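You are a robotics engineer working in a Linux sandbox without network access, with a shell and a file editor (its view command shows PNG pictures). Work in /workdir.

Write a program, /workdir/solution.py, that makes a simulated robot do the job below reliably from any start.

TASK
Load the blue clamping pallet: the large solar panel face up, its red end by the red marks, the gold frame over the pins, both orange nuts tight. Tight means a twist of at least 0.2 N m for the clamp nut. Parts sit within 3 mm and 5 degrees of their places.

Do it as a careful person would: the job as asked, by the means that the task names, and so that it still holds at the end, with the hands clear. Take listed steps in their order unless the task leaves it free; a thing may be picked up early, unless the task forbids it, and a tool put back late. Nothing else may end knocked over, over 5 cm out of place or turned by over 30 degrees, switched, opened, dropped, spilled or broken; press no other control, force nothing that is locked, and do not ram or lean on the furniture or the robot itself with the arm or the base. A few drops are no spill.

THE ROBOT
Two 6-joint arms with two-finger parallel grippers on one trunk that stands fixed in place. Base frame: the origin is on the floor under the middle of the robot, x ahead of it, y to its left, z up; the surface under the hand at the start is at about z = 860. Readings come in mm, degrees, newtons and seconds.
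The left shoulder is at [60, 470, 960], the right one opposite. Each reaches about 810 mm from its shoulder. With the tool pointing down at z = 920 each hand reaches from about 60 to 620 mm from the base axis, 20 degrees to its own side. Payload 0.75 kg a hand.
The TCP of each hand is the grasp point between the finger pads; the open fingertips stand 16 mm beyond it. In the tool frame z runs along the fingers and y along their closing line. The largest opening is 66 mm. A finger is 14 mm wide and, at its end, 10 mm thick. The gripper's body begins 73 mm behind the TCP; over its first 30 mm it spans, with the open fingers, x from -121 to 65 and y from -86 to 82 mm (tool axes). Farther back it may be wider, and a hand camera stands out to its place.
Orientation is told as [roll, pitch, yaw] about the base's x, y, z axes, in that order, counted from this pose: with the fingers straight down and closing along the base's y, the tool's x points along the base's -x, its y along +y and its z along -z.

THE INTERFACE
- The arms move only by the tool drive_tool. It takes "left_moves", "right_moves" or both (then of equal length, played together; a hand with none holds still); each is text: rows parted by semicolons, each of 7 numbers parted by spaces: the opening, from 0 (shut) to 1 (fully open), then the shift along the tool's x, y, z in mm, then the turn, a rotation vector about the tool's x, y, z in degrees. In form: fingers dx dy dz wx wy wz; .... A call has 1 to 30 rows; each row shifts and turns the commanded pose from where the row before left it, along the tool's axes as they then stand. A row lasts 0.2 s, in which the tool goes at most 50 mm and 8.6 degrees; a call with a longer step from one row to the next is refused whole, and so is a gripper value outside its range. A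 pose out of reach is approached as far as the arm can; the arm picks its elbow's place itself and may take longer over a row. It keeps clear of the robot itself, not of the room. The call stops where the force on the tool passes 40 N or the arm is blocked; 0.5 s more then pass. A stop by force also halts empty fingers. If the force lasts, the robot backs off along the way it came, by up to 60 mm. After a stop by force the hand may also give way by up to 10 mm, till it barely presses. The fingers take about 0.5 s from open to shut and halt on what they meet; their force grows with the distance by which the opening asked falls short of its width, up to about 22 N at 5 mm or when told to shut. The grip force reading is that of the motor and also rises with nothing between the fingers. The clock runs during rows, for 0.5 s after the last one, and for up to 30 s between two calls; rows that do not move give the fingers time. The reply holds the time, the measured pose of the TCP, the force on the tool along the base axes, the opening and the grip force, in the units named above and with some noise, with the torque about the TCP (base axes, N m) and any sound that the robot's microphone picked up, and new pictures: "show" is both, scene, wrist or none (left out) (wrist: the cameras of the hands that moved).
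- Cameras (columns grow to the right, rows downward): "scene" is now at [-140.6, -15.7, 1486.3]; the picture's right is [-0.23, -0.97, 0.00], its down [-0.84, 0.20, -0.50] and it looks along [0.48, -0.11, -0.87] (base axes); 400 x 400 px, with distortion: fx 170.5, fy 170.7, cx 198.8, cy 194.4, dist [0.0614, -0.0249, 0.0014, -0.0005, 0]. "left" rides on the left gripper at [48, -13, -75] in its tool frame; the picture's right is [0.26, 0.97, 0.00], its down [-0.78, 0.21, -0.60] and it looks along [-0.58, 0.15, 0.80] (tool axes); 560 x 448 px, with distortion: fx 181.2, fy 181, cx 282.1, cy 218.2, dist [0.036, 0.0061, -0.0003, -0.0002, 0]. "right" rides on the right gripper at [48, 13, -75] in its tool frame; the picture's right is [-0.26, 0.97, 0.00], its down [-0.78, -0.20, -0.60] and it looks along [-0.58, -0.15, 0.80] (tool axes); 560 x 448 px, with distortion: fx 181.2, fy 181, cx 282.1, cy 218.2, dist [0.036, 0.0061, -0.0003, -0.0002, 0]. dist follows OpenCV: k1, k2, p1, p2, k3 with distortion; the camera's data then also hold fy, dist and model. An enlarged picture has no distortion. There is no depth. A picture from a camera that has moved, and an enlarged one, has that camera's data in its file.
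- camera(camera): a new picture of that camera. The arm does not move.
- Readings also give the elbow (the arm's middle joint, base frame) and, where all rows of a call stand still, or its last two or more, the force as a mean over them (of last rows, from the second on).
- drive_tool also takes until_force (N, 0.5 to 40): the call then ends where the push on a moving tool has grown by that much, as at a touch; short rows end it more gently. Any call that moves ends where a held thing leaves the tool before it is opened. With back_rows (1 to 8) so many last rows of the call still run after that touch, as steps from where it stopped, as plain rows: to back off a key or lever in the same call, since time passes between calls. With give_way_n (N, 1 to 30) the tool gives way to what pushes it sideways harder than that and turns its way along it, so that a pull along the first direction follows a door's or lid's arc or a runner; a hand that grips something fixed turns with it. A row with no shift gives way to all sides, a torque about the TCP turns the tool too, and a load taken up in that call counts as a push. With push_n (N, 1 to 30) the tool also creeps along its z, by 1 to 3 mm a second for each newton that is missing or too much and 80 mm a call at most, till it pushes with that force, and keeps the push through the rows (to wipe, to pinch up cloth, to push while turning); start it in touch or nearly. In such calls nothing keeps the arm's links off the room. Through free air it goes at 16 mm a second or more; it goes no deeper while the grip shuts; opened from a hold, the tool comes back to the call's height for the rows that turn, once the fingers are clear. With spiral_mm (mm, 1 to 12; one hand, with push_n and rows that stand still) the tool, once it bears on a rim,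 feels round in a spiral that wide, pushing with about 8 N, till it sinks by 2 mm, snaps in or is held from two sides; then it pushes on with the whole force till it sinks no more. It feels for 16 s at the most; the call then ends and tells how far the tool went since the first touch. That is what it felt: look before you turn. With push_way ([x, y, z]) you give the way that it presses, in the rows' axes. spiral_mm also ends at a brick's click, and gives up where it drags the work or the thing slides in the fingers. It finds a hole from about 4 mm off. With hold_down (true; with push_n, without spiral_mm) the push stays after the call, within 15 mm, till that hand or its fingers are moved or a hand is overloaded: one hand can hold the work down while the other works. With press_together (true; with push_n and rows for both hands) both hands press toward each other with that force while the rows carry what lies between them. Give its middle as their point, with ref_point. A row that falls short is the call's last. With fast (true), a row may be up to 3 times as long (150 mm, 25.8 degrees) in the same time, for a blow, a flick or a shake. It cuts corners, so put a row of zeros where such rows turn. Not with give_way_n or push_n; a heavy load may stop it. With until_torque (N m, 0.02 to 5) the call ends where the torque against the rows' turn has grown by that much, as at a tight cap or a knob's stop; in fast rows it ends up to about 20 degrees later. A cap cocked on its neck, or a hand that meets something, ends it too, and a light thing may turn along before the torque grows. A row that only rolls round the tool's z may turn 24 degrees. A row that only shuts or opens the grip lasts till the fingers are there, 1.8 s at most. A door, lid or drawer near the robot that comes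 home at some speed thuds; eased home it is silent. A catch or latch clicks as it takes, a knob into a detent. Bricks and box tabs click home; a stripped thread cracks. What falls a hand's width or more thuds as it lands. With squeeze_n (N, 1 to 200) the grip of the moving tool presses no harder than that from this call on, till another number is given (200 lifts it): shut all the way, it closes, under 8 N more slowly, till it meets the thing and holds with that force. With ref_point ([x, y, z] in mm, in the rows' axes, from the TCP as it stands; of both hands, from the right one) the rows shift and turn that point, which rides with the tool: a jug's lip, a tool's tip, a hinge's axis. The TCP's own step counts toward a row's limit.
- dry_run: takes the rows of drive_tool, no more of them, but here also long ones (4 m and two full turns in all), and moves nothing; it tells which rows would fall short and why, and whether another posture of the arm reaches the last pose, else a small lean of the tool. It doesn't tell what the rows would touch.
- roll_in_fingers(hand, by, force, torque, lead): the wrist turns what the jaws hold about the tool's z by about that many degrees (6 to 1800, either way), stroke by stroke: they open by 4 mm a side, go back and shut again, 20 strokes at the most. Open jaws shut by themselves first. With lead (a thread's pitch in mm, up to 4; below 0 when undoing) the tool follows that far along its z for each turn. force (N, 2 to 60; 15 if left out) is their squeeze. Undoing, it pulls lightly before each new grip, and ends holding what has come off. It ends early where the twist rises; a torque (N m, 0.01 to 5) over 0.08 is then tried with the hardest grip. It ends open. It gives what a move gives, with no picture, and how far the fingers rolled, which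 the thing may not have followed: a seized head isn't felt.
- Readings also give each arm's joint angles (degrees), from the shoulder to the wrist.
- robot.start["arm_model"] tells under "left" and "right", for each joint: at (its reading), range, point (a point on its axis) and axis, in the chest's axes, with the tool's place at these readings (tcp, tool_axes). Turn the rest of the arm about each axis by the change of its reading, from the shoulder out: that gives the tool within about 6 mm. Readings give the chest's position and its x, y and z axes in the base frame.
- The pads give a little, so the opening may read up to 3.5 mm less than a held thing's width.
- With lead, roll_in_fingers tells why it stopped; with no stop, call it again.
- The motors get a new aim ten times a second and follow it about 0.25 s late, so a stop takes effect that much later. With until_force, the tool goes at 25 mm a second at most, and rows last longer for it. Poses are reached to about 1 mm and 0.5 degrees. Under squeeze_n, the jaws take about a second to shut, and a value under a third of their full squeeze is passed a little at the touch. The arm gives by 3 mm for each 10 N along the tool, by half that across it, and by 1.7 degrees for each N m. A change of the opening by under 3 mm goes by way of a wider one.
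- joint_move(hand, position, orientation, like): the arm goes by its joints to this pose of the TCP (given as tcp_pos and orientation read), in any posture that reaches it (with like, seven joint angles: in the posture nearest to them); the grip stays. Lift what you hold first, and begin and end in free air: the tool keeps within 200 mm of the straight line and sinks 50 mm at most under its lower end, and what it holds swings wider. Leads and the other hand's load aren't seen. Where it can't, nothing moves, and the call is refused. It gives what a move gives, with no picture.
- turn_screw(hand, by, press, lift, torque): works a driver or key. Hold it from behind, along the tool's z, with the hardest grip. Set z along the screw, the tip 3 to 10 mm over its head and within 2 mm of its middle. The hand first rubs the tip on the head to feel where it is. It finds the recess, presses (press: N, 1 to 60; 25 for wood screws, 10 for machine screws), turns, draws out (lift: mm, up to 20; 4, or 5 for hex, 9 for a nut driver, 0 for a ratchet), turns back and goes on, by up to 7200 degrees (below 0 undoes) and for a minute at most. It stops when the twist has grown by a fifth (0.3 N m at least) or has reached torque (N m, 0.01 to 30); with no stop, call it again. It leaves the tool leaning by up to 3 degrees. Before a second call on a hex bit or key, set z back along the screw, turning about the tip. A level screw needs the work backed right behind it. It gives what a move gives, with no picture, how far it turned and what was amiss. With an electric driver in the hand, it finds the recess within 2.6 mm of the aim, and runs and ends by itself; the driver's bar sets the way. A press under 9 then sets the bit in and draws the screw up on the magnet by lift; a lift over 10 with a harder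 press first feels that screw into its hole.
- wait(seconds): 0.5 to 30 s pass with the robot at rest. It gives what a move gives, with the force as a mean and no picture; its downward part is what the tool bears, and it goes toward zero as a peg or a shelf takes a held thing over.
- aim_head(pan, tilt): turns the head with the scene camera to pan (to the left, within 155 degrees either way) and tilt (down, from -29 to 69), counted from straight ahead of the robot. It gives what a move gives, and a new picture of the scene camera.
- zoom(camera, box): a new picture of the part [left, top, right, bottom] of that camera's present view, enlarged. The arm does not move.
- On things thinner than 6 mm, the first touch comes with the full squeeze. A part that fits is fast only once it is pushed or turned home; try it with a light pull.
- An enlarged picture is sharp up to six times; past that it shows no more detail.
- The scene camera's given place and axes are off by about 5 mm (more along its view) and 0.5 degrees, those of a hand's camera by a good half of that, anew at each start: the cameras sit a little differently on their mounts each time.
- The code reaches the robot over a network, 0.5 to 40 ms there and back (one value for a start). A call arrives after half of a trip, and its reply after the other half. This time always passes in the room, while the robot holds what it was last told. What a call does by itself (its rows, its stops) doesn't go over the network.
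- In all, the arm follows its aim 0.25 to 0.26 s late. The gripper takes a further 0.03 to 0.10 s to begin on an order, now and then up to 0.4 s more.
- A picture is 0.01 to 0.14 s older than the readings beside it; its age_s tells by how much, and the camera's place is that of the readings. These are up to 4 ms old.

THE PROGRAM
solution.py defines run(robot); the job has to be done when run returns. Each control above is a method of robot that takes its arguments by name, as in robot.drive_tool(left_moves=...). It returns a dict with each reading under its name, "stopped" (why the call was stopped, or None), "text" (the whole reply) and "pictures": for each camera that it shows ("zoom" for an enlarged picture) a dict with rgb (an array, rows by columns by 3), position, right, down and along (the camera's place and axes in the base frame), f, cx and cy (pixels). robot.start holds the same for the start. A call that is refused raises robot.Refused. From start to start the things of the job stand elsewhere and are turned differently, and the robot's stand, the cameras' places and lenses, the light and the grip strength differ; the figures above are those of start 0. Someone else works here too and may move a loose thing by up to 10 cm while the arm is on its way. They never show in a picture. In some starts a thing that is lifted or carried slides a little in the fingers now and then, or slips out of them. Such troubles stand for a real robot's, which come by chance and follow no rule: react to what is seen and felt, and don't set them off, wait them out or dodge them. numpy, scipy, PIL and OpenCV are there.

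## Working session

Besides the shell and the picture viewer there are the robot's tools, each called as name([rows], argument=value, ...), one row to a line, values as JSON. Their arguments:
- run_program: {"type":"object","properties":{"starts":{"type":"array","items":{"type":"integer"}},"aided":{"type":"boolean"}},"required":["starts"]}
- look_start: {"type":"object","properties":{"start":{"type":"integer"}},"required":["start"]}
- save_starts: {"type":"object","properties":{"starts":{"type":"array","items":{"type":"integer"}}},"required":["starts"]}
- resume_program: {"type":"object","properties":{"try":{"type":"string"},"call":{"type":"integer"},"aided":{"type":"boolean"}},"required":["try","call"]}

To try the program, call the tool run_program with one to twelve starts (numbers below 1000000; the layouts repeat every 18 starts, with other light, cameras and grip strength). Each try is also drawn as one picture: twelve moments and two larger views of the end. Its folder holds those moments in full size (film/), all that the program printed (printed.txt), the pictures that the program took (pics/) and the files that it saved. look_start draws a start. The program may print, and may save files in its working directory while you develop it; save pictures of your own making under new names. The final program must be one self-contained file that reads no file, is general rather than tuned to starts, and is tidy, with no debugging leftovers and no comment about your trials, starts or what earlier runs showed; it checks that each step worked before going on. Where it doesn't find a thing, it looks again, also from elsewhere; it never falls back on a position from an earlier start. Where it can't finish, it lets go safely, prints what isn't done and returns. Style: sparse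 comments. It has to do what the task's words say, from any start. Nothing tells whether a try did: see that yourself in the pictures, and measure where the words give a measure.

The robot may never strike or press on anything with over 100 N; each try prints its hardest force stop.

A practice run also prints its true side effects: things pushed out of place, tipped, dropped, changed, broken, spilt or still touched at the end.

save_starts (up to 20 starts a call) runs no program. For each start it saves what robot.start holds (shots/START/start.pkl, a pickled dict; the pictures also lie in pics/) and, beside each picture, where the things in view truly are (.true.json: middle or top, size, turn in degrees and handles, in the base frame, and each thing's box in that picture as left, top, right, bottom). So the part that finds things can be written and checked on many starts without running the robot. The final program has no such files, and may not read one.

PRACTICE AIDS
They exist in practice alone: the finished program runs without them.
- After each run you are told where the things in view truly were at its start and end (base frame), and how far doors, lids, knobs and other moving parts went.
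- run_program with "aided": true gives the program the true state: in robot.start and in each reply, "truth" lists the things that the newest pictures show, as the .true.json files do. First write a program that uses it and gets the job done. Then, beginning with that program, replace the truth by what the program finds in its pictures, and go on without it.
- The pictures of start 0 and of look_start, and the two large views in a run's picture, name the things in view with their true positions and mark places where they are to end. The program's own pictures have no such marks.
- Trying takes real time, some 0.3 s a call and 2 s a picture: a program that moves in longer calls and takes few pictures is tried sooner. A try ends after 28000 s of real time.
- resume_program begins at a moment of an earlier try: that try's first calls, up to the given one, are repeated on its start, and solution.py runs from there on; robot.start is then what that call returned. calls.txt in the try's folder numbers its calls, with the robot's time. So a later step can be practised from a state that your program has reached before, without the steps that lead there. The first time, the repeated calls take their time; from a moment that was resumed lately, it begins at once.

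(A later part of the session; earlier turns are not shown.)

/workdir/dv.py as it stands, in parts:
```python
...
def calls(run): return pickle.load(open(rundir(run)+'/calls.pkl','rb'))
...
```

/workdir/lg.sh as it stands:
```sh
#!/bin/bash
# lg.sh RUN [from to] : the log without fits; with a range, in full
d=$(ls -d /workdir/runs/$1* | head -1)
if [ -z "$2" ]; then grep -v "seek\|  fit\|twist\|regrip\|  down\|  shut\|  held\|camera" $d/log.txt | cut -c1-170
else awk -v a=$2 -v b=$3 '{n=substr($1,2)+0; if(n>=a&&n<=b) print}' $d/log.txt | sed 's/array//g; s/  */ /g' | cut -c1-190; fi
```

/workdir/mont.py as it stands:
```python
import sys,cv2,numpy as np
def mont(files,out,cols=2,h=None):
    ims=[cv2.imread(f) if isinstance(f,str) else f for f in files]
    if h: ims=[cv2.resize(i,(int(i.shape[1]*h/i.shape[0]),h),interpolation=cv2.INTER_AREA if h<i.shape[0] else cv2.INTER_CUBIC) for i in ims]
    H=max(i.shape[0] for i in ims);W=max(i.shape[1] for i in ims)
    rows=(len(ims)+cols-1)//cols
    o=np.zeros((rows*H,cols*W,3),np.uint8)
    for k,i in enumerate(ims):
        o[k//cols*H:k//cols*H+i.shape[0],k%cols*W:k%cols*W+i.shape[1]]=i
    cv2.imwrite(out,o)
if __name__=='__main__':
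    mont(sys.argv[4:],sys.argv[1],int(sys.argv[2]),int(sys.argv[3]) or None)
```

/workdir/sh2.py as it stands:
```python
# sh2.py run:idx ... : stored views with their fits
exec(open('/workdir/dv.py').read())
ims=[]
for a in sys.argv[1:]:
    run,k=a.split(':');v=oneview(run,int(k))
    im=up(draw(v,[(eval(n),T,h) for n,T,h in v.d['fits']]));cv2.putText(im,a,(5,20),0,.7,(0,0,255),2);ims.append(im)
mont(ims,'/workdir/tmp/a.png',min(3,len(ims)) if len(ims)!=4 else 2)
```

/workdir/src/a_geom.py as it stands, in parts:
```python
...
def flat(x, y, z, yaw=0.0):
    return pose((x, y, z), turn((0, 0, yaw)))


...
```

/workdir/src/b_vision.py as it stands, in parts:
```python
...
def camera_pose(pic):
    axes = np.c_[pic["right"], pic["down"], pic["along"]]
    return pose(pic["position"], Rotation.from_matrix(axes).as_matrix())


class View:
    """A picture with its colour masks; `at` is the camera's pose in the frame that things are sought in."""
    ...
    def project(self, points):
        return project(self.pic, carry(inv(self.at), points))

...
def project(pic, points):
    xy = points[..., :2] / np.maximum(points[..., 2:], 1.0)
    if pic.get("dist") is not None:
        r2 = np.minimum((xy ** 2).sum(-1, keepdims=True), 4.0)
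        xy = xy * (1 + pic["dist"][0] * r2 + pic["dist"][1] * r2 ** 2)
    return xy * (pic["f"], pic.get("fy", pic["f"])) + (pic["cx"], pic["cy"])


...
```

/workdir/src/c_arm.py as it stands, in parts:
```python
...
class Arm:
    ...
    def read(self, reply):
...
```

run_program(starts=[63,66,67,68,70,71,76,80,73,81,84,85], aided=true)

```text
start 63: the program ran to its end; ended at 856 s after 788 calls; force stops 0; side effects: none; picture: runs/044_start63/film.png
truly, at the start (base frame, mm): clamping pallet middle [474.0, 65.0, 878.0], turned 15.0 degrees; large solar panel middle [428.0, -95.0, 871.0], turned -149.0 degrees; clamp frame middle [478.0, 246.0, 864.0], turned 16.0 degrees; clamp nut middle [399.0, 375.0, 867.0], turned -143.0 degrees; clamp nut middle [494.0, 444.0, 867.0], turned 171.0 degrees; belt switch middle [675.0, 305.0, 924.0], turned to 50.0 degrees (shut 0.0, open 100.0); rubber stamp middle [655.0, -212.0, 890.0], turned -2.0 degrees; stopper switch middle [675.0, 250.0, 924.0], turned to 0.0 degrees (shut 0.0, open 90.0); ribbed parts board middle [492.0, -122.0, 867.0], turned -71.0 degrees; clamp switch middle [675.0, 195.0, 924.0], turned to 0.0 degrees (shut 0.0, open 90.0); reset button middle [675.0, 140.0, 917.0], slid to -0.0 (shut 0.0, open 4.0); ink pad middle [653.0, -150.0, 865.0], turned -90.0 degrees; main switch middle [675.0, 85.0, 923.0], turned to 90.0 degrees (shut 0.0, open 90.0)
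truly, at the end (base frame, mm): clamping pallet middle [459.0, 61.0, 878.0], turned 13.0 degrees; large solar panel middle [459.0, 61.0, 879.0], turned -167.0 degrees; clamp frame middle [459.0, 61.0, 885.0], turned 13.0 degrees; clamp nut middle [519.0, 75.0, 896.0], turned -47.0 degrees; clamp nut middle [400.0, 47.0, 896.0], turned 135.0 degrees; belt switch middle [675.0, 305.0, 924.0], turned to 50.0 degrees (shut 0.0, open 100.0); ribbed parts board middle [490.0, -119.0, 867.0], turned -71.0 degrees; stopper switch middle [675.0, 250.0, 924.0], turned to 0.0 degrees (shut 0.0, open 90.0)
truly, parts that move: belt switch turns from 0 (shut) to 100 (open) degrees: 50 at the start, 50 to 50 on the way, 50 at the end; stopper switch turns from 0 (shut) to 90 (open) degrees: 0 at the start, 0 to 0 on the way, 0 at the end; clamp switch turns from 0 (shut) to 90 (open) degrees: 0 at the start, 0 to 0 on the way, 0 at the end; reset button slides from 0 (shut) to 4 (open) mm: -0 at the start, -0 to -0 on the way, -0 at the end; main switch turns from 0 (shut) to 90 (open) degrees: 90 at the start, 90 to 90 on the way, 90 at the end; emergency stop button slides from 0 (shut) to 8 (open) mm: 0 at the start, 0 to 0 on the way, 0 at the end; test button slides from 0 (shut) to 4 (open) mm: -0 at the start, -0 to -0 on the way, -0 at the end; supplies cupboard door turns from 0 (shut) to 110 (open) degrees: 0 at the start, 0 to 0 on the way, 0 at the end
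2 troubles: #630 nut is not where it was | #650 nut is not where it was || The pallet is loaded and both nuts are tight.

start 66: the program ran to its end; ended at 1165 s after 939 calls; force stops 1, the hardest at 40 N; side effects: none; picture: runs/044_start66/film.png
truly, at the start (base frame, mm): clamping pallet middle [407.0, 50.0, 878.0], turned -176.0 degrees; large solar panel middle [281.0, -129.0, 864.0], turned -149.0 degrees; clamp frame middle [417.0, 184.0, 864.0], turned 149.0 degrees; clamp nut middle [294.0, 137.0, 867.0], turned -153.0 degrees; clamp nut middle [305.0, 218.0, 867.0], turned 65.0 degrees; ribbed parts board middle [362.0, -121.0, 867.0], turned -84.0 degrees; clamp switch middle [575.0, 195.0, 924.0], turned to 0.0 degrees (shut 0.0, open 90.0); emergency stop button middle [575.0, 20.0, 939.0], slid to 0.0 (shut 0.0, open 8.0); reset button middle [575.0, 140.0, 917.0], slid to -0.0 (shut 0.0, open 4.0); stopper switch middle [575.0, 250.0, 924.0], turned to 0.0 degrees (shut 0.0, open 90.0); main switch middle [575.0, 85.0, 923.0], turned to 90.0 degrees (shut 0.0, open 90.0); wiping sponge middle [550.0, -72.0, 871.0]; belt switch middle [575.0, 305.0, 924.0], turned to 50.0 degrees (shut 0.0, open 100.0); ink pad middle [553.0, -150.0, 865.0], turned -90.0 degrees; rubber stamp middle [555.0, -212.0, 890.0], turned -2.0 degrees
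truly, at the end (base frame, mm): clamping pallet middle [409.0, 85.0, 878.0], turned 114.0 degrees; large solar panel middle [409.0, 85.0, 879.0], turned 115.0 degrees; clamp frame middle [409.0, 84.0, 885.0], turned 114.0 degrees; clamp nut middle [384.0, 140.0, 896.0], turned -39.0 degrees; clamp nut middle [434.0, 29.0, 896.0], turned 130.0 degrees; belt switch middle [575.0, 305.0, 924.0], turned to 50.0 degrees (shut 0.0, open 100.0); stopper switch middle [575.0, 250.0, 924.0], turned to 0.0 degrees (shut 0.0, open 90.0); ribbed parts board middle [362.0, -121.0, 867.0], turned -84.0 degrees; rubber stamp middle [555.0, -212.0, 890.0], turned -2.0 degrees; clamp switch middle [575.0, 195.0, 924.0], turned to 0.0 degrees (shut 0.0, open 90.0); ink pad middle [553.0, -150.0, 865.0], turned -90.0 degrees
truly, parts that move: clamp switch turns from 0 (shut) to 90 (open) degrees: 0 at the start, 0 to 0 on the way, 0 at the end; emergency stop button slides from 0 (shut) to 8 (open) mm: 0 at the start, 0 to 0 on the way, 0 at the end; reset button slides from 0 (shut) to 4 (open) mm: -0 at the start, -0 to -0 on the way, -0 at the end; stopper switch turns from 0 (shut) to 90 (open) degrees: 0 at the start, 0 to 0 on the way, 0 at the end; main switch turns from 0 (shut) to 90 (open) degrees: 90 at the start, 90 to 90 on the way, 90 at the end; belt switch turns from 0 (shut) to 100 (open) degrees: 50 at the start, 50 to 50 on the way, 50 at the end; test button slides from 0 (shut) to 4 (open) mm: -0 at the start, -0 to -0 on the way, -0 at the end; supplies cupboard door turns from 0 (shut) to 110 (open) degrees: 0 at the start, 0 to 0 on the way, 0 at the end
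12 troubles: #476 nut is not held | #504 right arm does not follow | #524 nut is not where it was | #555 right arm does not follow || Not done: nut. Last trouble: the left arm was stopped: stopped in row 2 (left hand): the f

start 67: the program ran to its end; ended at 918 s after 870 calls; force stops 0; side effects: none; picture: runs/044_start67/film.png
truly, at the start (base frame, mm): clamping pallet middle [373.0, -23.0, 878.0], turned -39.0 degrees; large solar panel middle [379.0, -253.0, 875.0], turned -50.0 degrees; clamp frame middle [369.0, 163.0, 864.0], turned 166.0 degrees; clamp nut middle [354.0, 253.0, 867.0], turned -78.0 degrees; clamp nut middle [446.0, 257.0, 867.0], turned -7.0 degrees; ribbed parts board middle [394.0, -236.0, 867.0], turned -85.0 degrees; stopper switch middle [575.0, 150.0, 924.0], turned to 0.0 degrees (shut 0.0, open 90.0); belt switch middle [575.0, 205.0, 924.0], turned to 50.0 degrees (shut 0.0, open 100.0); clamp switch middle [575.0, 95.0, 924.0], turned to 0.0 degrees (shut 0.0, open 90.0); emergency stop button middle [575.0, -80.0, 939.0], slid to 0.0 (shut 0.0, open 8.0); reset button middle [575.0, 40.0, 917.0], slid to -0.0 (shut 0.0, open 4.0); main switch middle [575.0, -15.0, 923.0], turned to 90.0 degrees (shut 0.0, open 90.0); wiping sponge middle [550.0, -172.0, 871.0]; ink pad middle [553.0, -250.0, 865.0], turned -90.0 degrees; rubber stamp middle [555.0, -312.0, 890.0], turned -2.0 degrees
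truly, at the end (base frame, mm): clamping pallet middle [368.0, -24.0, 878.0], turned -39.0 degrees; large solar panel middle [368.0, -23.0, 879.0], turned -39.0 degrees; clamp frame middle [369.0, -24.0, 885.0], turned -38.0 degrees; clamp nut middle [416.0, -62.0, 896.0], turned -91.0 degrees; clamp nut middle [321.0, 14.0, 896.0], turned -111.0 degrees; ribbed parts board middle [394.0, -236.0, 867.0], turned -85.0 degrees; rubber stamp middle [555.0, -312.0, 890.0], turned -2.0 degrees; ink pad middle [553.0, -250.0, 865.0], turned -90.0 degrees; belt switch middle [575.0, 205.0, 924.0], turned to 50.0 degrees (shut 0.0, open 100.0); wiping sponge middle [550.0, -172.0, 871.0]; stopper switch middle [575.0, 150.0, 924.0], turned to 0.0 degrees (shut 0.0, open 90.0)
truly, parts that move: stopper switch turns from 0 (shut) to 90 (open) degrees: 0 at the start, 0 to 0 on the way, 0 at the end; belt switch turns from 0 (shut) to 100 (open) degrees: 50 at the start, 50 to 50 on the way, 50 at the end; clamp switch turns from 0 (shut) to 90 (open) degrees: 0 at the start, 0 to 0 on the way, 0 at the end; emergency stop button slides from 0 (shut) to 8 (open) mm: 0 at the start, 0 to 0 on the way, 0 at the end; reset button slides from 0 (shut) to 4 (open) mm: -0 at the start, -0 to -0 on the way, -0 at the end; main switch turns from 0 (shut) to 90 (open) degrees: 90 at the start, 90 to 90 on the way, 90 at the end; test button slides from 0 (shut) to 4 (open) mm: -0 at the start, -0 to -0 on the way, -0 at the end; dross drawer slides from 0 (shut) to 42 (open) mm: 0 at the start, 0 to 0 on the way, 0 at the end
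2 troubles: #294 nut is not where it was | #828 pallet is not where it was || The pallet is loaded and both nuts are tight.

start 68: the program ran to its end; ended at 1100 s after 1079 calls; force stops 0; side effects: cp board was pushed out of place; picture: runs/044_start68/film.png
truly, at the start (base frame, mm): clamping pallet middle [389.0, 36.0, 878.0], turned 106.0 degrees; large solar panel middle [399.0, -192.0, 864.0], turned -99.0 degrees; clamp frame middle [356.0, 230.0, 864.0], turned -130.0 degrees; clamp nut middle [454.0, 384.0, 867.0], turned 73.0 degrees; clamp nut middle [466.0, 239.0, 867.0], turned -75.0 degrees; ribbed parts board middle [325.0, -190.0, 867.0], turned -83.0 degrees; emergency stop button middle [575.0, -30.0, 939.0], slid to 0.0 (shut 0.0, open 8.0); wiping sponge middle [550.0, -122.0, 871.0]; main switch middle [575.0, 35.0, 923.0], turned to 90.0 degrees (shut 0.0, open 90.0); ink pad middle [553.0, -200.0, 865.0], turned -90.0 degrees; belt switch middle [575.0, 255.0, 924.0], turned to 50.0 degrees (shut 0.0, open 100.0); rubber stamp middle [555.0, -262.0, 890.0], turned -2.0 degrees; clamp switch middle [575.0, 145.0, 924.0], turned to 0.0 degrees (shut 0.0, open 90.0); stopper switch middle [575.0, 200.0, 924.0], turned to 0.0 degrees (shut 0.0, open 90.0)
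truly, at the end (base frame, mm): clamping pallet middle [384.0, 18.0, 878.0], turned 104.0 degrees; large solar panel middle [385.0, 18.0, 879.0], turned 105.0 degrees; clamp frame middle [384.0, 18.0, 885.0], turned 104.0 degrees; clamp nut middle [399.0, -41.0, 896.0], turned -132.0 degrees; clamp nut middle [370.0, 78.0, 896.0], turned 123.0 degrees; ribbed parts board middle [263.0, -227.0, 867.0], turned -41.0 degrees; belt switch middle [575.0, 255.0, 924.0], turned to 50.0 degrees (shut 0.0, open 100.0); rubber stamp middle [555.0, -262.0, 890.0], turned -2.0 degrees; stopper switch middle [575.0, 200.0, 924.0], turned to 0.0 degrees (shut 0.0, open 90.0); ink pad middle [553.0, -200.0, 865.0], turned -90.0 degrees; clamp switch middle [575.0, 145.0, 924.0], turned to 0.0 degrees (shut 0.0, open 90.0)
truly, parts that move: emergency stop button slides from 0 (shut) to 8 (open) mm: 0 at the start, 0 to 0 on the way, 0 at the end; main switch turns from 0 (shut) to 90 (open) degrees: 90 at the start, 90 to 90 on the way, 90 at the end; belt switch turns from 0 (shut) to 100 (open) degrees: 50 at the start, 50 to 50 on the way, 50 at the end; clamp switch turns from 0 (shut) to 90 (open) degrees: 0 at the start, 0 to 0 on the way, 0 at the end; stopper switch turns from 0 (shut) to 90 (open) degrees: 0 at the start, 0 to 0 on the way, 0 at the end; reset button slides from 0 (shut) to 4 (open) mm: -0 at the start, -0 to -0 on the way, -0 at the end; test button slides from 0 (shut) to 4 (open) mm: -0 at the start, -0 to -0 on the way, -0 at the end; dross drawer slides from 0 (shut) to 42 (open) mm: 0 at the start, 0 to 0 on the way, 0 at the end
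3 troubles: #106 left arm was stopped: stopped in row 13 (left hand): th | #182 frame is not where it was | #695 right arm was stopped: stopped in row 3 (right hand): t || The pallet is loaded and both nuts are tight.

start 70: the program ran to its end; ended at 946 s after 778 calls; force stops 0; side effects: none; picture: runs/044_start70/film.png
truly, at the start (base frame, mm): clamping pallet middle [376.0, 121.0, 878.0], turned -148.0 degrees; large solar panel middle [400.0, -38.0, 869.0], turned -92.0 degrees; clamp frame middle [351.0, 278.0, 864.0], turned 160.0 degrees; clamp nut middle [372.0, 414.0, 867.0], turned 83.0 degrees; clamp nut middle [475.0, 316.0, 867.0], turned -120.0 degrees; rubber stamp middle [555.0, -212.0, 890.0], turned -2.0 degrees; belt switch middle [575.0, 305.0, 924.0], turned to 50.0 degrees (shut 0.0, open 100.0); stopper switch middle [575.0, 250.0, 924.0], turned to 0.0 degrees (shut 0.0, open 90.0); clamp switch middle [575.0, 195.0, 924.0], turned to 0.0 degrees (shut 0.0, open 90.0); ink pad middle [553.0, -150.0, 865.0], turned -90.0 degrees; ribbed parts board middle [363.0, -96.0, 867.0], turned -59.0 degrees; main switch middle [575.0, 85.0, 923.0], turned to 90.0 degrees (shut 0.0, open 90.0); pass bin middle [680.0, -165.0, 877.0], turned -90.0 degrees
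truly, at the end (base frame, mm): clamping pallet middle [376.0, 129.0, 878.0], turned 104.0 degrees; large solar panel middle [376.0, 129.0, 879.0], turned 105.0 degrees; clamp frame middle [376.0, 129.0, 885.0], turned 105.0 degrees; clamp nut middle [391.0, 70.0, 896.0], turned 101.0 degrees; clamp nut middle [361.0, 188.0, 896.0], turned 135.0 degrees; belt switch middle [575.0, 305.0, 924.0], turned to 50.0 degrees (shut 0.0, open 100.0); stopper switch middle [575.0, 250.0, 924.0], turned to 0.0 degrees (shut 0.0, open 90.0); rubber stamp middle [555.0, -212.0, 890.0], turned -2.0 degrees; clamp switch middle [575.0, 195.0, 924.0], turned to 0.0 degrees (shut 0.0, open 90.0); ribbed parts board middle [363.0, -96.0, 867.0], turned -59.0 degrees; ink pad middle [553.0, -150.0, 865.0], turned -90.0 degrees
truly, parts that move: belt switch turns from 0 (shut) to 100 (open) degrees: 50 at the start, 50 to 50 on the way, 50 at the end; stopper switch turns from 0 (shut) to 90 (open) degrees: 0 at the start, 0 to 0 on the way, 0 at the end; clamp switch turns from 0 (shut) to 90 (open) degrees: 0 at the start, 0 to 0 on the way, 0 at the end; main switch turns from 0 (shut) to 90 (open) degrees: 90 at the start, 90 to 90 on the way, 90 at the end; reset button slides from 0 (shut) to 4 (open) mm: -0 at the start, -0 to -0 on the way, -0 at the end; emergency stop button slides from 0 (shut) to 8 (open) mm: 0 at the start, 0 to 0 on the way, 0 at the end; test button slides from 0 (shut) to 4 (open) mm: -0 at the start, -0 to -0 on the way, -0 at the end; supplies cupboard door turns from 0 (shut) to 110 (open) degrees: 0 at the start, 0 to 0 on the way, 0 at the end
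12 troubles: #77 frame is not where it was | #491 nut is not where it was | #513 nut is not where it was | #638 nut is not where it was || Not done: nut. Last trouble: the nut is not where it was.

start 71: the program ran to its end; ended at 810 s after 745 calls; force stops 0; side effects: none; picture: runs/044_start71/film.png
truly, at the start (base frame, mm): clamping pallet middle [426.0, 0.0, 878.0], turned -89.0 degrees; large solar panel middle [510.0, -144.0, 861.0], turned 102.0 degrees; clamp frame middle [411.0, 193.0, 864.0], turned -93.0 degrees; clamp nut middle [398.0, 346.0, 867.0], turned 97.0 degrees; clamp nut middle [480.0, 262.0, 867.0], turned 179.0 degrees; belt switch middle [625.0, 205.0, 924.0], turned to 50.0 degrees (shut 0.0, open 100.0); stopper switch middle [625.0, 150.0, 924.0], turned to 0.0 degrees (shut 0.0, open 90.0); clamp switch middle [625.0, 95.0, 924.0], turned to 0.0 degrees (shut 0.0, open 90.0); main switch middle [625.0, -15.0, 923.0], turned to 90.0 degrees (shut 0.0, open 90.0); rubber stamp middle [605.0, -312.0, 890.0], turned -2.0 degrees; emergency stop button middle [625.0, -80.0, 939.0], slid to 0.0 (shut 0.0, open 8.0)
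truly, at the end (base frame, mm): clamping pallet middle [438.0, 2.0, 878.0], turned -93.0 degrees; large solar panel middle [438.0, 3.0, 879.0], turned -93.0 degrees; clamp frame middle [438.0, 2.0, 885.0], turned -93.0 degrees; clamp nut middle [441.0, 63.0, 896.0], turned 36.0 degrees; clamp nut middle [434.0, -58.0, 896.0], turned -152.0 degrees; ribbed parts board middle [410.0, -210.0, 867.0], turned -90.0 degrees; rubber stamp middle [605.0, -312.0, 890.0], turned -2.0 degrees; ink pad middle [603.0, -250.0, 865.0], turned -90.0 degrees; belt switch middle [625.0, 205.0, 924.0], turned to 50.0 degrees (shut 0.0, open 100.0); wiping sponge middle [600.0, -172.0, 871.0]
truly, parts that move: belt switch turns from 0 (shut) to 100 (open) degrees: 50 at the start, 50 to 50 on the way, 50 at the end; stopper switch turns from 0 (shut) to 90 (open) degrees: 0 at the start, 0 to 0 on the way, 0 at the end; clamp switch turns from 0 (shut) to 90 (open) degrees: 0 at the start, 0 to 0 on the way, 0 at the end; main switch turns from 0 (shut) to 90 (open) degrees: 90 at the start, 90 to 90 on the way, 90 at the end; emergency stop button slides from 0 (shut) to 8 (open) mm: 0 at the start, 0 to 0 on the way, 0 at the end; test button slides from 0 (shut) to 4 (open) mm: -0 at the start, -0 to -0 on the way, -0 at the end; supplies cupboard door turns from 0 (shut) to 110 (open) degrees: 0 at the start, 0 to 0 on the way, 0 at the end
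1 troubles: #512 nut is not held || The pallet is loaded and both nuts are tight.

start 76: the program ran to its end; ended at 885 s after 850 calls; force stops 0; side effects: none; picture: runs/044_start76/film.png
truly, at the start (base frame, mm): clamping pallet middle [552.0, -3.0, 878.0], turned -124.0 degrees; large solar panel middle [457.0, -212.0, 871.0], turned -21.0 degrees; clamp frame middle [565.0, 171.0, 864.0], turned 179.0 degrees; clamp nut middle [489.0, 254.0, 867.0], turned 125.0 degrees; clamp nut middle [423.0, 270.0, 867.0], turned -144.0 degrees; ribbed parts board middle [504.0, -215.0, 867.0], turned -88.0 degrees; belt switch middle [725.0, 205.0, 924.0], turned to 50.0 degrees (shut 0.0, open 100.0); stopper switch middle [725.0, 150.0, 924.0], turned to 0.0 degrees (shut 0.0, open 90.0); clamp switch middle [725.0, 95.0, 924.0], turned to 0.0 degrees (shut 0.0, open 90.0); reset button middle [725.0, 40.0, 917.0], slid to -0.0 (shut 0.0, open 4.0)
truly, at the end (base frame, mm): clamping pallet middle [568.0, -11.0, 878.0], turned -131.0 degrees; large solar panel middle [568.0, -11.0, 879.0], turned -130.0 degrees; clamp frame middle [568.0, -11.0, 885.0], turned -130.0 degrees; clamp nut middle [529.0, -57.0, 896.0], turned 148.0 degrees; clamp nut middle [608.0, 35.0, 896.0], turned -146.0 degrees; ribbed parts board middle [424.0, -326.0, 867.0], turned -42.0 degrees
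truly, parts that move: belt switch turns from 0 (shut) to 100 (open) degrees: 50 at the start, 50 to 50 on the way, 50 at the end; stopper switch turns from 0 (shut) to 90 (open) degrees: 0 at the start, 0 to 0 on the way, 0 at the end; clamp switch turns from 0 (shut) to 90 (open) degrees: 0 at the start, 0 to 0 on the way, 0 at the end; reset button slides from 0 (shut) to 4 (open) mm: -0 at the start, -0 to -0 on the way, -0 at the end; emergency stop button slides from 0 (shut) to 8 (open) mm: 0 at the start, 0 to 0 on the way, 0 at the end; main switch turns from 0 (shut) to 90 (open) degrees: 90 at the start, 90 to 90 on the way, 90 at the end; supplies cupboard door turns from 0 (shut) to 110 (open) degrees: 0 at the start, 0 to 0 on the way, 0 at the end; test button slides from 0 (shut) to 4 (open) mm: -0 at the start, -0 to -0 on the way, -0 at the end
0 troubles:  || The pallet is loaded and both nuts are tight.

start 80: the program ran to its end; ended at 1126 s after 1006 calls; force stops 0; side effects: none; picture: runs/044_start80/film.png
truly, at the start (base frame, mm): clamping pallet middle [471.0, -78.0, 878.0], turned -103.0 degrees; large solar panel middle [449.0, -280.0, 869.0], turned 99.0 degrees; clamp frame middle [508.0, 84.0, 864.0], turned -9.0 degrees; clamp nut middle [445.0, 210.0, 867.0], turned 85.0 degrees; ribbed parts board middle [513.0, -289.0, 867.0], turned -67.0 degrees; emergency stop button middle [675.0, -130.0, 939.0], slid to 0.0 (shut 0.0, open 8.0)
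truly, at the end (base frame, mm): clamping pallet middle [459.0, -75.0, 878.0], turned -101.0 degrees; large solar panel middle [458.0, -76.0, 879.0], turned -100.0 degrees; clamp frame middle [459.0, -75.0, 885.0], turned -100.0 degrees; clamp nut middle [447.0, -135.0, 896.0], turned 154.0 degrees; clamp nut middle [470.0, -15.0, 896.0], turned -108.0 degrees; ribbed parts board middle [512.0, -289.0, 867.0], turned -67.0 degrees; rubber stamp middle [655.0, -362.0, 890.0], turned -2.0 degrees; ink pad middle [653.0, -300.0, 865.0], turned -90.0 degrees
truly, parts that move: emergency stop button slides from 0 (shut) to 8 (open) mm: 0 at the start, 0 to 0 on the way, 0 at the end; main switch turns from 0 (shut) to 90 (open) degrees: 90 at the start, 90 to 90 on the way, 90 at the end; reset button slides from 0 (shut) to 4 (open) mm: -0 at the start, -0 to -0 on the way, -0 at the end; belt switch turns from 0 (shut) to 100 (open) degrees: 50 at the start, 50 to 50 on the way, 50 at the end; supplies cupboard door turns from 0 (shut) to 110 (open) degrees: 0 at the start, 0 to 0 on the way, 0 at the end; stopper switch turns from 0 (shut) to 90 (open) degrees: 0 at the start, 0 to 0 on the way, 0 at the end; clamp switch turns from 0 (shut) to 90 (open) degrees: 0 at the start, 0 to 0 on the way, 0 at the end; test button slides from 0 (shut) to 4 (open) mm: -0 at the start, -0 to -0 on the way, -0 at the end
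5 troubles: #340 nut is not where it was | #565 nut is not where it was | #622 nut is not where it was | #795 left arm does not follow || The pallet is loaded and both nuts are tight.

start 73: the program ran to its end; ended at 1038 s after 914 calls; force stops 0; side effects: none; picture: runs/044_start73/film.png
truly, at the start (base frame, mm): clamping pallet middle [426.0, 39.0, 878.0], turned -78.0 degrees; large solar panel middle [403.0, -198.0, 872.0], turned 76.0 degrees; clamp frame middle [551.0, 50.0, 864.0], turned 79.0 degrees; clamp nut middle [447.0, 208.0, 867.0], turned -37.0 degrees; clamp nut middle [573.0, 273.0, 867.0], turned -64.0 degrees; ribbed parts board middle [453.0, -185.0, 867.0], turned -116.0 degrees; stopper switch middle [675.0, 200.0, 924.0], turned to 0.0 degrees (shut 0.0, open 90.0); belt switch middle [675.0, 255.0, 924.0], turned to 50.0 degrees (shut 0.0, open 100.0); clamp switch middle [675.0, 145.0, 924.0], turned to 0.0 degrees (shut 0.0, open 90.0); reset button middle [675.0, 90.0, 917.0], slid to -0.0 (shut 0.0, open 4.0); main switch middle [675.0, 35.0, 923.0], turned to 90.0 degrees (shut 0.0, open 90.0); emergency stop button middle [675.0, -30.0, 939.0], slid to 0.0 (shut 0.0, open 8.0); wiping sponge middle [650.0, -122.0, 871.0]; ink pad middle [653.0, -200.0, 865.0], turned -90.0 degrees
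truly, at the end (base frame, mm): clamping pallet middle [423.0, 38.0, 878.0], turned -81.0 degrees; large solar panel middle [423.0, 38.0, 879.0], turned -81.0 degrees; clamp frame middle [423.0, 38.0, 885.0], turned -80.0 degrees; clamp nut middle [432.0, -22.0, 896.0], turned 61.0 degrees; clamp nut middle [413.0, 98.0, 896.0], turned 129.0 degrees; ribbed parts board middle [453.0, -185.0, 867.0], turned -116.0 degrees; rubber stamp middle [655.0, -262.0, 890.0], turned -2.0 degrees; belt switch middle [675.0, 255.0, 924.0], turned to 50.0 degrees (shut 0.0, open 100.0)
truly, parts that move: stopper switch turns from 0 (shut) to 90 (open) degrees: 0 at the start, 0 to 0 on the way, 0 at the end; belt switch turns from 0 (shut) to 100 (open) degrees: 50 at the start, 50 to 50 on the way, 50 at the end; clamp switch turns from 0 (shut) to 90 (open) degrees: 0 at the start, 0 to 0 on the way, 0 at the end; reset button slides from 0 (shut) to 4 (open) mm: -0 at the start, -0 to -0 on the way, -0 at the end; main switch turns from 0 (shut) to 90 (open) degrees: 90 at the start, 90 to 90 on the way, 90 at the end; emergency stop button slides from 0 (shut) to 8 (open) mm: 0 at the start, 0 to 0 on the way, 0 at the end; test button slides from 0 (shut) to 4 (open) mm: -0 at the start, -0 to -0 on the way, -0 at the end; supplies cupboard door turns from 0 (shut) to 110 (open) degrees: 0 at the start, 0 to 0 on the way, 0 at the end
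4 troubles: #546 nut is not where it was | #588 nut is not held | #628 nut is not held | #689 nut is not where it was || The pallet is loaded and both nuts are tight.

start 81: the program ran to its end; ended at 925 s after 840 calls; force stops 0; side effects: none; picture: runs/044_start81/film.png
truly, at the start (base frame, mm): clamping pallet middle [474.0, 65.0, 878.0], turned 15.0 degrees; large solar panel middle [428.0, -95.0, 871.0], turned -149.0 degrees; clamp frame middle [478.0, 246.0, 864.0], turned 16.0 degrees; clamp nut middle [399.0, 375.0, 867.0], turned -143.0 degrees; clamp nut middle [494.0, 444.0, 867.0], turned 171.0 degrees; ribbed parts board middle [492.0, -122.0, 867.0], turned -71.0 degrees; belt switch middle [675.0, 305.0, 924.0], turned to 50.0 degrees (shut 0.0, open 100.0); stopper switch middle [675.0, 250.0, 924.0], turned to 0.0 degrees (shut 0.0, open 90.0); clamp switch middle [675.0, 195.0, 924.0], turned to 0.0 degrees (shut 0.0, open 90.0); emergency stop button middle [675.0, 20.0, 939.0], slid to 0.0 (shut 0.0, open 8.0); wiping sponge middle [650.0, -72.0, 871.0]; reset button middle [675.0, 140.0, 917.0], slid to -0.0 (shut 0.0, open 4.0); main switch middle [675.0, 85.0, 923.0], turned to 90.0 degrees (shut 0.0, open 90.0); ink pad middle [653.0, -150.0, 865.0], turned -90.0 degrees; rubber stamp middle [655.0, -212.0, 890.0], turned -2.0 degrees
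truly, at the end (base frame, mm): clamping pallet middle [469.0, 67.0, 878.0], turned 8.0 degrees; large solar panel middle [469.0, 67.0, 879.0], turned 8.0 degrees; clamp frame middle [469.0, 67.0, 885.0], turned 8.0 degrees; clamp nut middle [529.0, 76.0, 896.0], turned 160.0 degrees; clamp nut middle [408.0, 59.0, 896.0], turned 158.0 degrees; belt switch middle [675.0, 305.0, 924.0], turned to 50.0 degrees (shut 0.0, open 100.0); ribbed parts board middle [490.0, -118.0, 867.0], turned -71.0 degrees; stopper switch middle [675.0, 250.0, 924.0], turned to 0.0 degrees (shut 0.0, open 90.0)
truly, parts that move: belt switch turns from 0 (shut) to 100 (open) degrees: 50 at the start, 50 to 50 on the way, 50 at the end; stopper switch turns from 0 (shut) to 90 (open) degrees: 0 at the start, 0 to 0 on the way, 0 at the end; clamp switch turns from 0 (shut) to 90 (open) degrees: 0 at the start, 0 to 0 on the way, 0 at the end; emergency stop button slides from 0 (shut) to 8 (open) mm: 0 at the start, 0 to 0 on the way, 0 at the end; reset button slides from 0 (shut) to 4 (open) mm: -0 at the start, -0 to -0 on the way, -0 at the end; main switch turns from 0 (shut) to 90 (open) degrees: 90 at the start, 90 to 90 on the way, 90 at the end; test button slides from 0 (shut) to 4 (open) mm: -0 at the start, -0 to -0 on the way, -0 at the end; supplies cupboard door turns from 0 (shut) to 110 (open) degrees: 0 at the start, 0 to 0 on the way, 0 at the end
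4 troubles: #83 left arm was stopped: stopped in row 5 (left hand): the  | #200 frame is not held | #679 nut is not where it was | #712 nut is not held || The pallet is loaded and both nuts are tight.

start 84: the program ran to its end; ended at 1214 s after 1015 calls; force stops 0; side effects: none; picture: runs/044_start84/film.png
truly, at the start (base frame, mm): clamping pallet middle [407.0, 51.0, 878.0], turned -176.0 degrees; large solar panel middle [281.0, -129.0, 864.0], turned -149.0 degrees; clamp frame middle [417.0, 184.0, 864.0], turned 149.0 degrees; clamp nut middle [294.0, 137.0, 867.0], turned -153.0 degrees; clamp nut middle [304.0, 218.0, 867.0], turned 65.0 degrees; ribbed parts board middle [362.0, -121.0, 867.0], turned -84.0 degrees; emergency stop button middle [575.0, 20.0, 939.0], slid to 0.0 (shut 0.0, open 8.0); wiping sponge middle [550.0, -72.0, 871.0]; main switch middle [575.0, 85.0, 923.0], turned to 90.0 degrees (shut 0.0, open 90.0); ink pad middle [553.0, -150.0, 865.0], turned -90.0 degrees; rubber stamp middle [555.0, -212.0, 890.0], turned -2.0 degrees; clamp switch middle [575.0, 195.0, 924.0], turned to 0.0 degrees (shut 0.0, open 90.0); stopper switch middle [575.0, 250.0, 924.0], turned to 0.0 degrees (shut 0.0, open 90.0); reset button middle [575.0, 140.0, 917.0], slid to -0.0 (shut 0.0, open 4.0); belt switch middle [575.0, 305.0, 924.0], turned to 50.0 degrees (shut 0.0, open 100.0)
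truly, at the end (base frame, mm): clamping pallet middle [400.0, 53.0, 878.0], turned -179.0 degrees; large solar panel middle [400.0, 54.0, 879.0], turned -179.0 degrees; clamp frame middle [400.0, 53.0, 885.0], turned -178.0 degrees; clamp nut middle [339.0, 52.0, 896.0], turned -43.0 degrees; clamp nut middle [461.0, 55.0, 896.0], turned -156.0 degrees; belt switch middle [575.0, 305.0, 924.0], turned to 50.0 degrees (shut 0.0, open 100.0); stopper switch middle [575.0, 250.0, 924.0], turned to 0.0 degrees (shut 0.0, open 90.0); ribbed parts board middle [362.0, -121.0, 867.0], turned -84.0 degrees; rubber stamp middle [555.0, -212.0, 890.0], turned -2.0 degrees; clamp switch middle [575.0, 195.0, 924.0], turned to 0.0 degrees (shut 0.0, open 90.0); ink pad middle [553.0, -150.0, 865.0], turned -90.0 degrees; reset button middle [575.0, 140.0, 917.0], slid to -0.0 (shut 0.0, open 4.0)
truly, parts that move: emergency stop button slides from 0 (shut) to 8 (open) mm: 0 at the start, 0 to 0 on the way, 0 at the end; main switch turns from 0 (shut) to 90 (open) degrees: 90 at the start, 90 to 90 on the way, 90 at the end; clamp switch turns from 0 (shut) to 90 (open) degrees: 0 at the start, 0 to 0 on the way, 0 at the end; stopper switch turns from 0 (shut) to 90 (open) degrees: 0 at the start, 0 to 0 on the way, 0 at the end; reset button slides from 0 (shut) to 4 (open) mm: -0 at the start, -0 to -0 on the way, -0 at the end; belt switch turns from 0 (shut) to 100 (open) degrees: 50 at the start, 50 to 50 on the way, 50 at the end; test button slides from 0 (shut) to 4 (open) mm: -0 at the start, -0 to -0 on the way, -0 at the end; supplies cupboard door turns from 0 (shut) to 110 (open) degrees: 0 at the start, 0 to 0 on the way, 0 at the end
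8 troubles: #447 nut is not where it was | #471 nut is not where it was | #496 nut is not where it was | #524 nut is not where it was || The pallet is loaded and both nuts are tight.

start 85: the program ran to its end; ended at 718 s after 671 calls; force stops 0; side effects: none; picture: runs/044_start85/film.png
truly, at the start (base frame, mm): clamping pallet middle [373.0, -23.0, 878.0], turned -39.0 degrees; large solar panel middle [379.0, -253.0, 875.0], turned -50.0 degrees; clamp frame middle [369.0, 163.0, 864.0], turned 166.0 degrees; clamp nut middle [354.0, 253.0, 867.0], turned -78.0 degrees; clamp nut middle [446.0, 257.0, 867.0], turned -7.0 degrees; ribbed parts board middle [394.0, -236.0, 867.0], turned -85.0 degrees; emergency stop button middle [575.0, -80.0, 939.0], slid to 0.0 (shut 0.0, open 8.0); main switch middle [575.0, -15.0, 923.0], turned to 90.0 degrees (shut 0.0, open 90.0); reset button middle [575.0, 40.0, 917.0], slid to -0.0 (shut 0.0, open 4.0); belt switch middle [575.0, 205.0, 924.0], turned to 50.0 degrees (shut 0.0, open 100.0); stopper switch middle [575.0, 150.0, 924.0], turned to 0.0 degrees (shut 0.0, open 90.0); clamp switch middle [575.0, 95.0, 924.0], turned to 0.0 degrees (shut 0.0, open 90.0); wiping sponge middle [550.0, -172.0, 871.0]; ink pad middle [553.0, -250.0, 865.0], turned -90.0 degrees; rubber stamp middle [555.0, -312.0, 890.0], turned -2.0 degrees
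truly, at the end (base frame, mm): clamping pallet middle [370.0, -31.0, 878.0], turned -25.0 degrees; large solar panel middle [371.0, -31.0, 879.0], turned -25.0 degrees; clamp frame middle [371.0, -31.0, 885.0], turned -25.0 degrees; clamp nut middle [425.0, -57.0, 896.0], turned -163.0 degrees; clamp nut middle [315.0, -5.0, 896.0], turned 58.0 degrees; ribbed parts board middle [394.0, -236.0, 867.0], turned -85.0 degrees; rubber stamp middle [555.0, -312.0, 890.0], turned -2.0 degrees; ink pad middle [553.0, -250.0, 865.0], turned -90.0 degrees; belt switch middle [575.0, 205.0, 924.0], turned to 50.0 degrees (shut 0.0, open 100.0); wiping sponge middle [550.0, -172.0, 871.0]; stopper switch middle [575.0, 150.0, 924.0], turned to 0.0 degrees (shut 0.0, open 90.0)
truly, parts that move: emergency stop button slides from 0 (shut) to 8 (open) mm: 0 at the start, 0 to 0 on the way, 0 at the end; main switch turns from 0 (shut) to 90 (open) degrees: 90 at the start, 90 to 90 on the way, 90 at the end; reset button slides from 0 (shut) to 4 (open) mm: -0 at the start, -0 to -0 on the way, -0 at the end; belt switch turns from 0 (shut) to 100 (open) degrees: 50 at the start, 50 to 50 on the way, 50 at the end; stopper switch turns from 0 (shut) to 90 (open) degrees: 0 at the start, 0 to 0 on the way, 0 at the end; clamp switch turns from 0 (shut) to 90 (open) degrees: 0 at the start, 0 to 0 on the way, 0 at the end; test button slides from 0 (shut) to 4 (open) mm: -0 at the start, -0 to -0 on the way, -0 at the end
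0 troubles:  || The pallet is loaded and both nuts are tight.
```

```bash
cd /workdir
./lg.sh 044_start63 0 110 | grep "panel\|SEATED\|TAKE\|off" | cut -c1-175 | head -40
```

```text
#10 seek panel [(0.5, ([423., -98., 0., 25.])), (0.13, ([449., -88., 0., 20.])), (0.09, ([ 397., -108., 0., -160.]))]
#10 fit panel -1 302 0.57 [422.03 -95.18 4.25 30.77 -11.44 -4.45] [ 4.35 5.92 11.03 3.74 2.34 1.34]
#18 seek panel [(0.47, ([424.03, -91.18, 4.25, 30.77]))]
#18 seek panel [(0.48, ([436.03, -83.18, 0. , 30.77])), (0.44, ([422.03, -93.18, 10. , 30.77])), (0.51, ([418.03, -95.18, 20. , 30.77])), (0.5, ([ 414.03, -101.18, 30. , 30.77
#18 fit panel 4 266 0.69 [424.39 -91.3 10.19 30.97 -12.77 -4.04] [0.19 0.09 0.45 0.69 0.4 0.13]
#19 fit panel 5 265 0.69 [424.64 -90.31 10.47 31.02 -12.77 -4.11] [0.19 0.09 0.46 0.68 0.39 0.13]
#20 PLAN panel [92.78 90.91]
#20 SHIFT panel right 157 [424.64 -90.31 31.02] [370. -55.59 -88.98]
#20 TAKE panel right 157 [0. 0. 0. 0. 0. 0.]
#22 seek panel [(0.49, ([423.64, -91.31, 10.47, 31.02]))]
#22 fit panel 7 241 0.57 [423.61 -91.88 9.45 31.36 -9.59 -6.51] [0.11 0.07 0.41 1.38 0.77 0.14]
#28 fit panel 8 227 0.53 [423.98 -91.65 9.83 31.36 -10.63 -6.28] [0.08 0.03 0.18 1.16 0.57 0.11]
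#34 fit panel 9 208 0.48 [424. -91.57 9.73 31.24 -12.23 -4.81] [0.06 0.03 0.14 0.72 0.27 0.1 ]
#40 seek panel [(0.29, ([432. , -87.57, 9.73, 27.24]))]
#40 fit panel 10 224 0.58 [423.6 -92.67 9.33 31.26 -11.66 -4.65] [0.07 0.04 0.13 0.51 0.22 0.11]
#42 fit panel 11 222 0.58 [421.01 -97.84 52.59 31.18 -11. -3.59] [0.06 0.03 0.12 0.43 0.17 0.1 ]
#63 seek panel [(0.55, ([369.61, -53.86, 4.43, -88.96]))]
#63 seek panel [(0.6, ([369.61, -55.86, 0. , -88.96])), (0.45, ([369.61, -51.86, 10. , -88.96])), (0.3, ([371.61, -51.86, 20. , -88.96])), (0.21, ([373.61, -49.86, 30. , -88.9
#63 fit panel 12 262 0.61 [369.87 -55.16 0.7 -88.71 -2.02 0.65] [0.1 0.05 0.29 0.88 0.47 0.11]
#70 TAKE panel left 167 [ 0. 0. 2.39 0. -20. 0. ]
#72 seek panel [(0.62, ([374.87, -60.16, 0.7 , -88.71]))]
#72 fit panel 17 272 0.68 [373.98 -60.47 1.41 -89.39 0.05 0.95] [0.17 0.05 0.27 0.54 0.27 0.13]
#77 fit panel 18 206 0.54 [373.85 -61.03 0.7 -89.34 -0.23 0.39] [0.31 0.03 0.15 0.43 0.36 0.08]
#88 fit panel 19 206 0.8 [374.19 -60.74 0.77 -89.3 -0.19 0.33] [0.3 0.03 0.13 0.38 0.29 0.08]
#101 seek panel [(0.62, ([374.19, -60.74, 0.77, -89.3 ]))]
#101 fit panel 20 162 0.76 [374.62 -60.89 1.07 -89.33 -0.1 0.3 ] [0.4 0.03 0.15 0.41 0.34 0.09]
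#103 fit panel 21 161 0.76 [372.94 -59.41 49.5 -89.61 0.42 -0.29] [0.34 0.03 0.13 0.35 0.3 0.08]
#105 fit panel 22 151 0.75 [470.4 64.39 52.53 14.15 0.94 0.32] [0.77 0.05 0.28 0.86 0.58 0.15]
#105 off [-2.55 0.61 34.64 0.15 0.98 -0.54] [-14.2 15.7 -3.9]
#110 fit panel 23 143 0.73 [474.1 63.82 33.36 14.55 -0.2 0.35] [0.69 0.05 0.25 0.79 0.52 0.13]
#110 off [ 0.56 -0.7 15.85 0. -0.33 0.01] [-9.5 12.2 -2. ]
```

```bash
cd /workdir && python3 sh2.py 044_start63:5 044_start63:12 044_start63:20; cp tmp/a.png tmp/b.png; cat > tmp/sv.py <<'E'
exec(open('/workdir/dv.py').read())
c=calls('044_start63');i=[i for i,(n,k,r) in enumerate(c) if n=='aim_head'][0]
vs=[View(p,camera_pose(p)) for p in [c[j][2]['pictures']['zoom'] for j in range(i+1,i+4)]]
T=flat(422,-95,864,30.8)
ims=[]
for v in vs[:2]:
    u,w=v.project(T[:3,3]).astype(int);cr=v.pic['rgb'][max(0,w-45):w+45,max(0,u-45):u+45,::-1]
    if cr.size: ims.append(cv2.resize(cr,(450,450),interpolation=cv2.INTER_CUBIC))
cv2.imwrite('tmp/a.png',np.vstack([cv2.imread('tmp/b.png'),np.pad(np.hstack(ims),((0,0),(0,1680-450*len(ims)),(0,0)))]))
print([t for t in c[i+1][2]['truth']+c[i+2][2]['truth'] if 'panel' in t['name']][:1])
E
python3 tmp/sv.py
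```

```text
[{'name': 'large solar panel', 'centre': [428.0, -95.0, 871.0], 'size': [80.0, 50.0, 3.0], 'yaw': -149.0, 'tilt': 12, 'foot_top_z': [860.0, 881.0]}]
```

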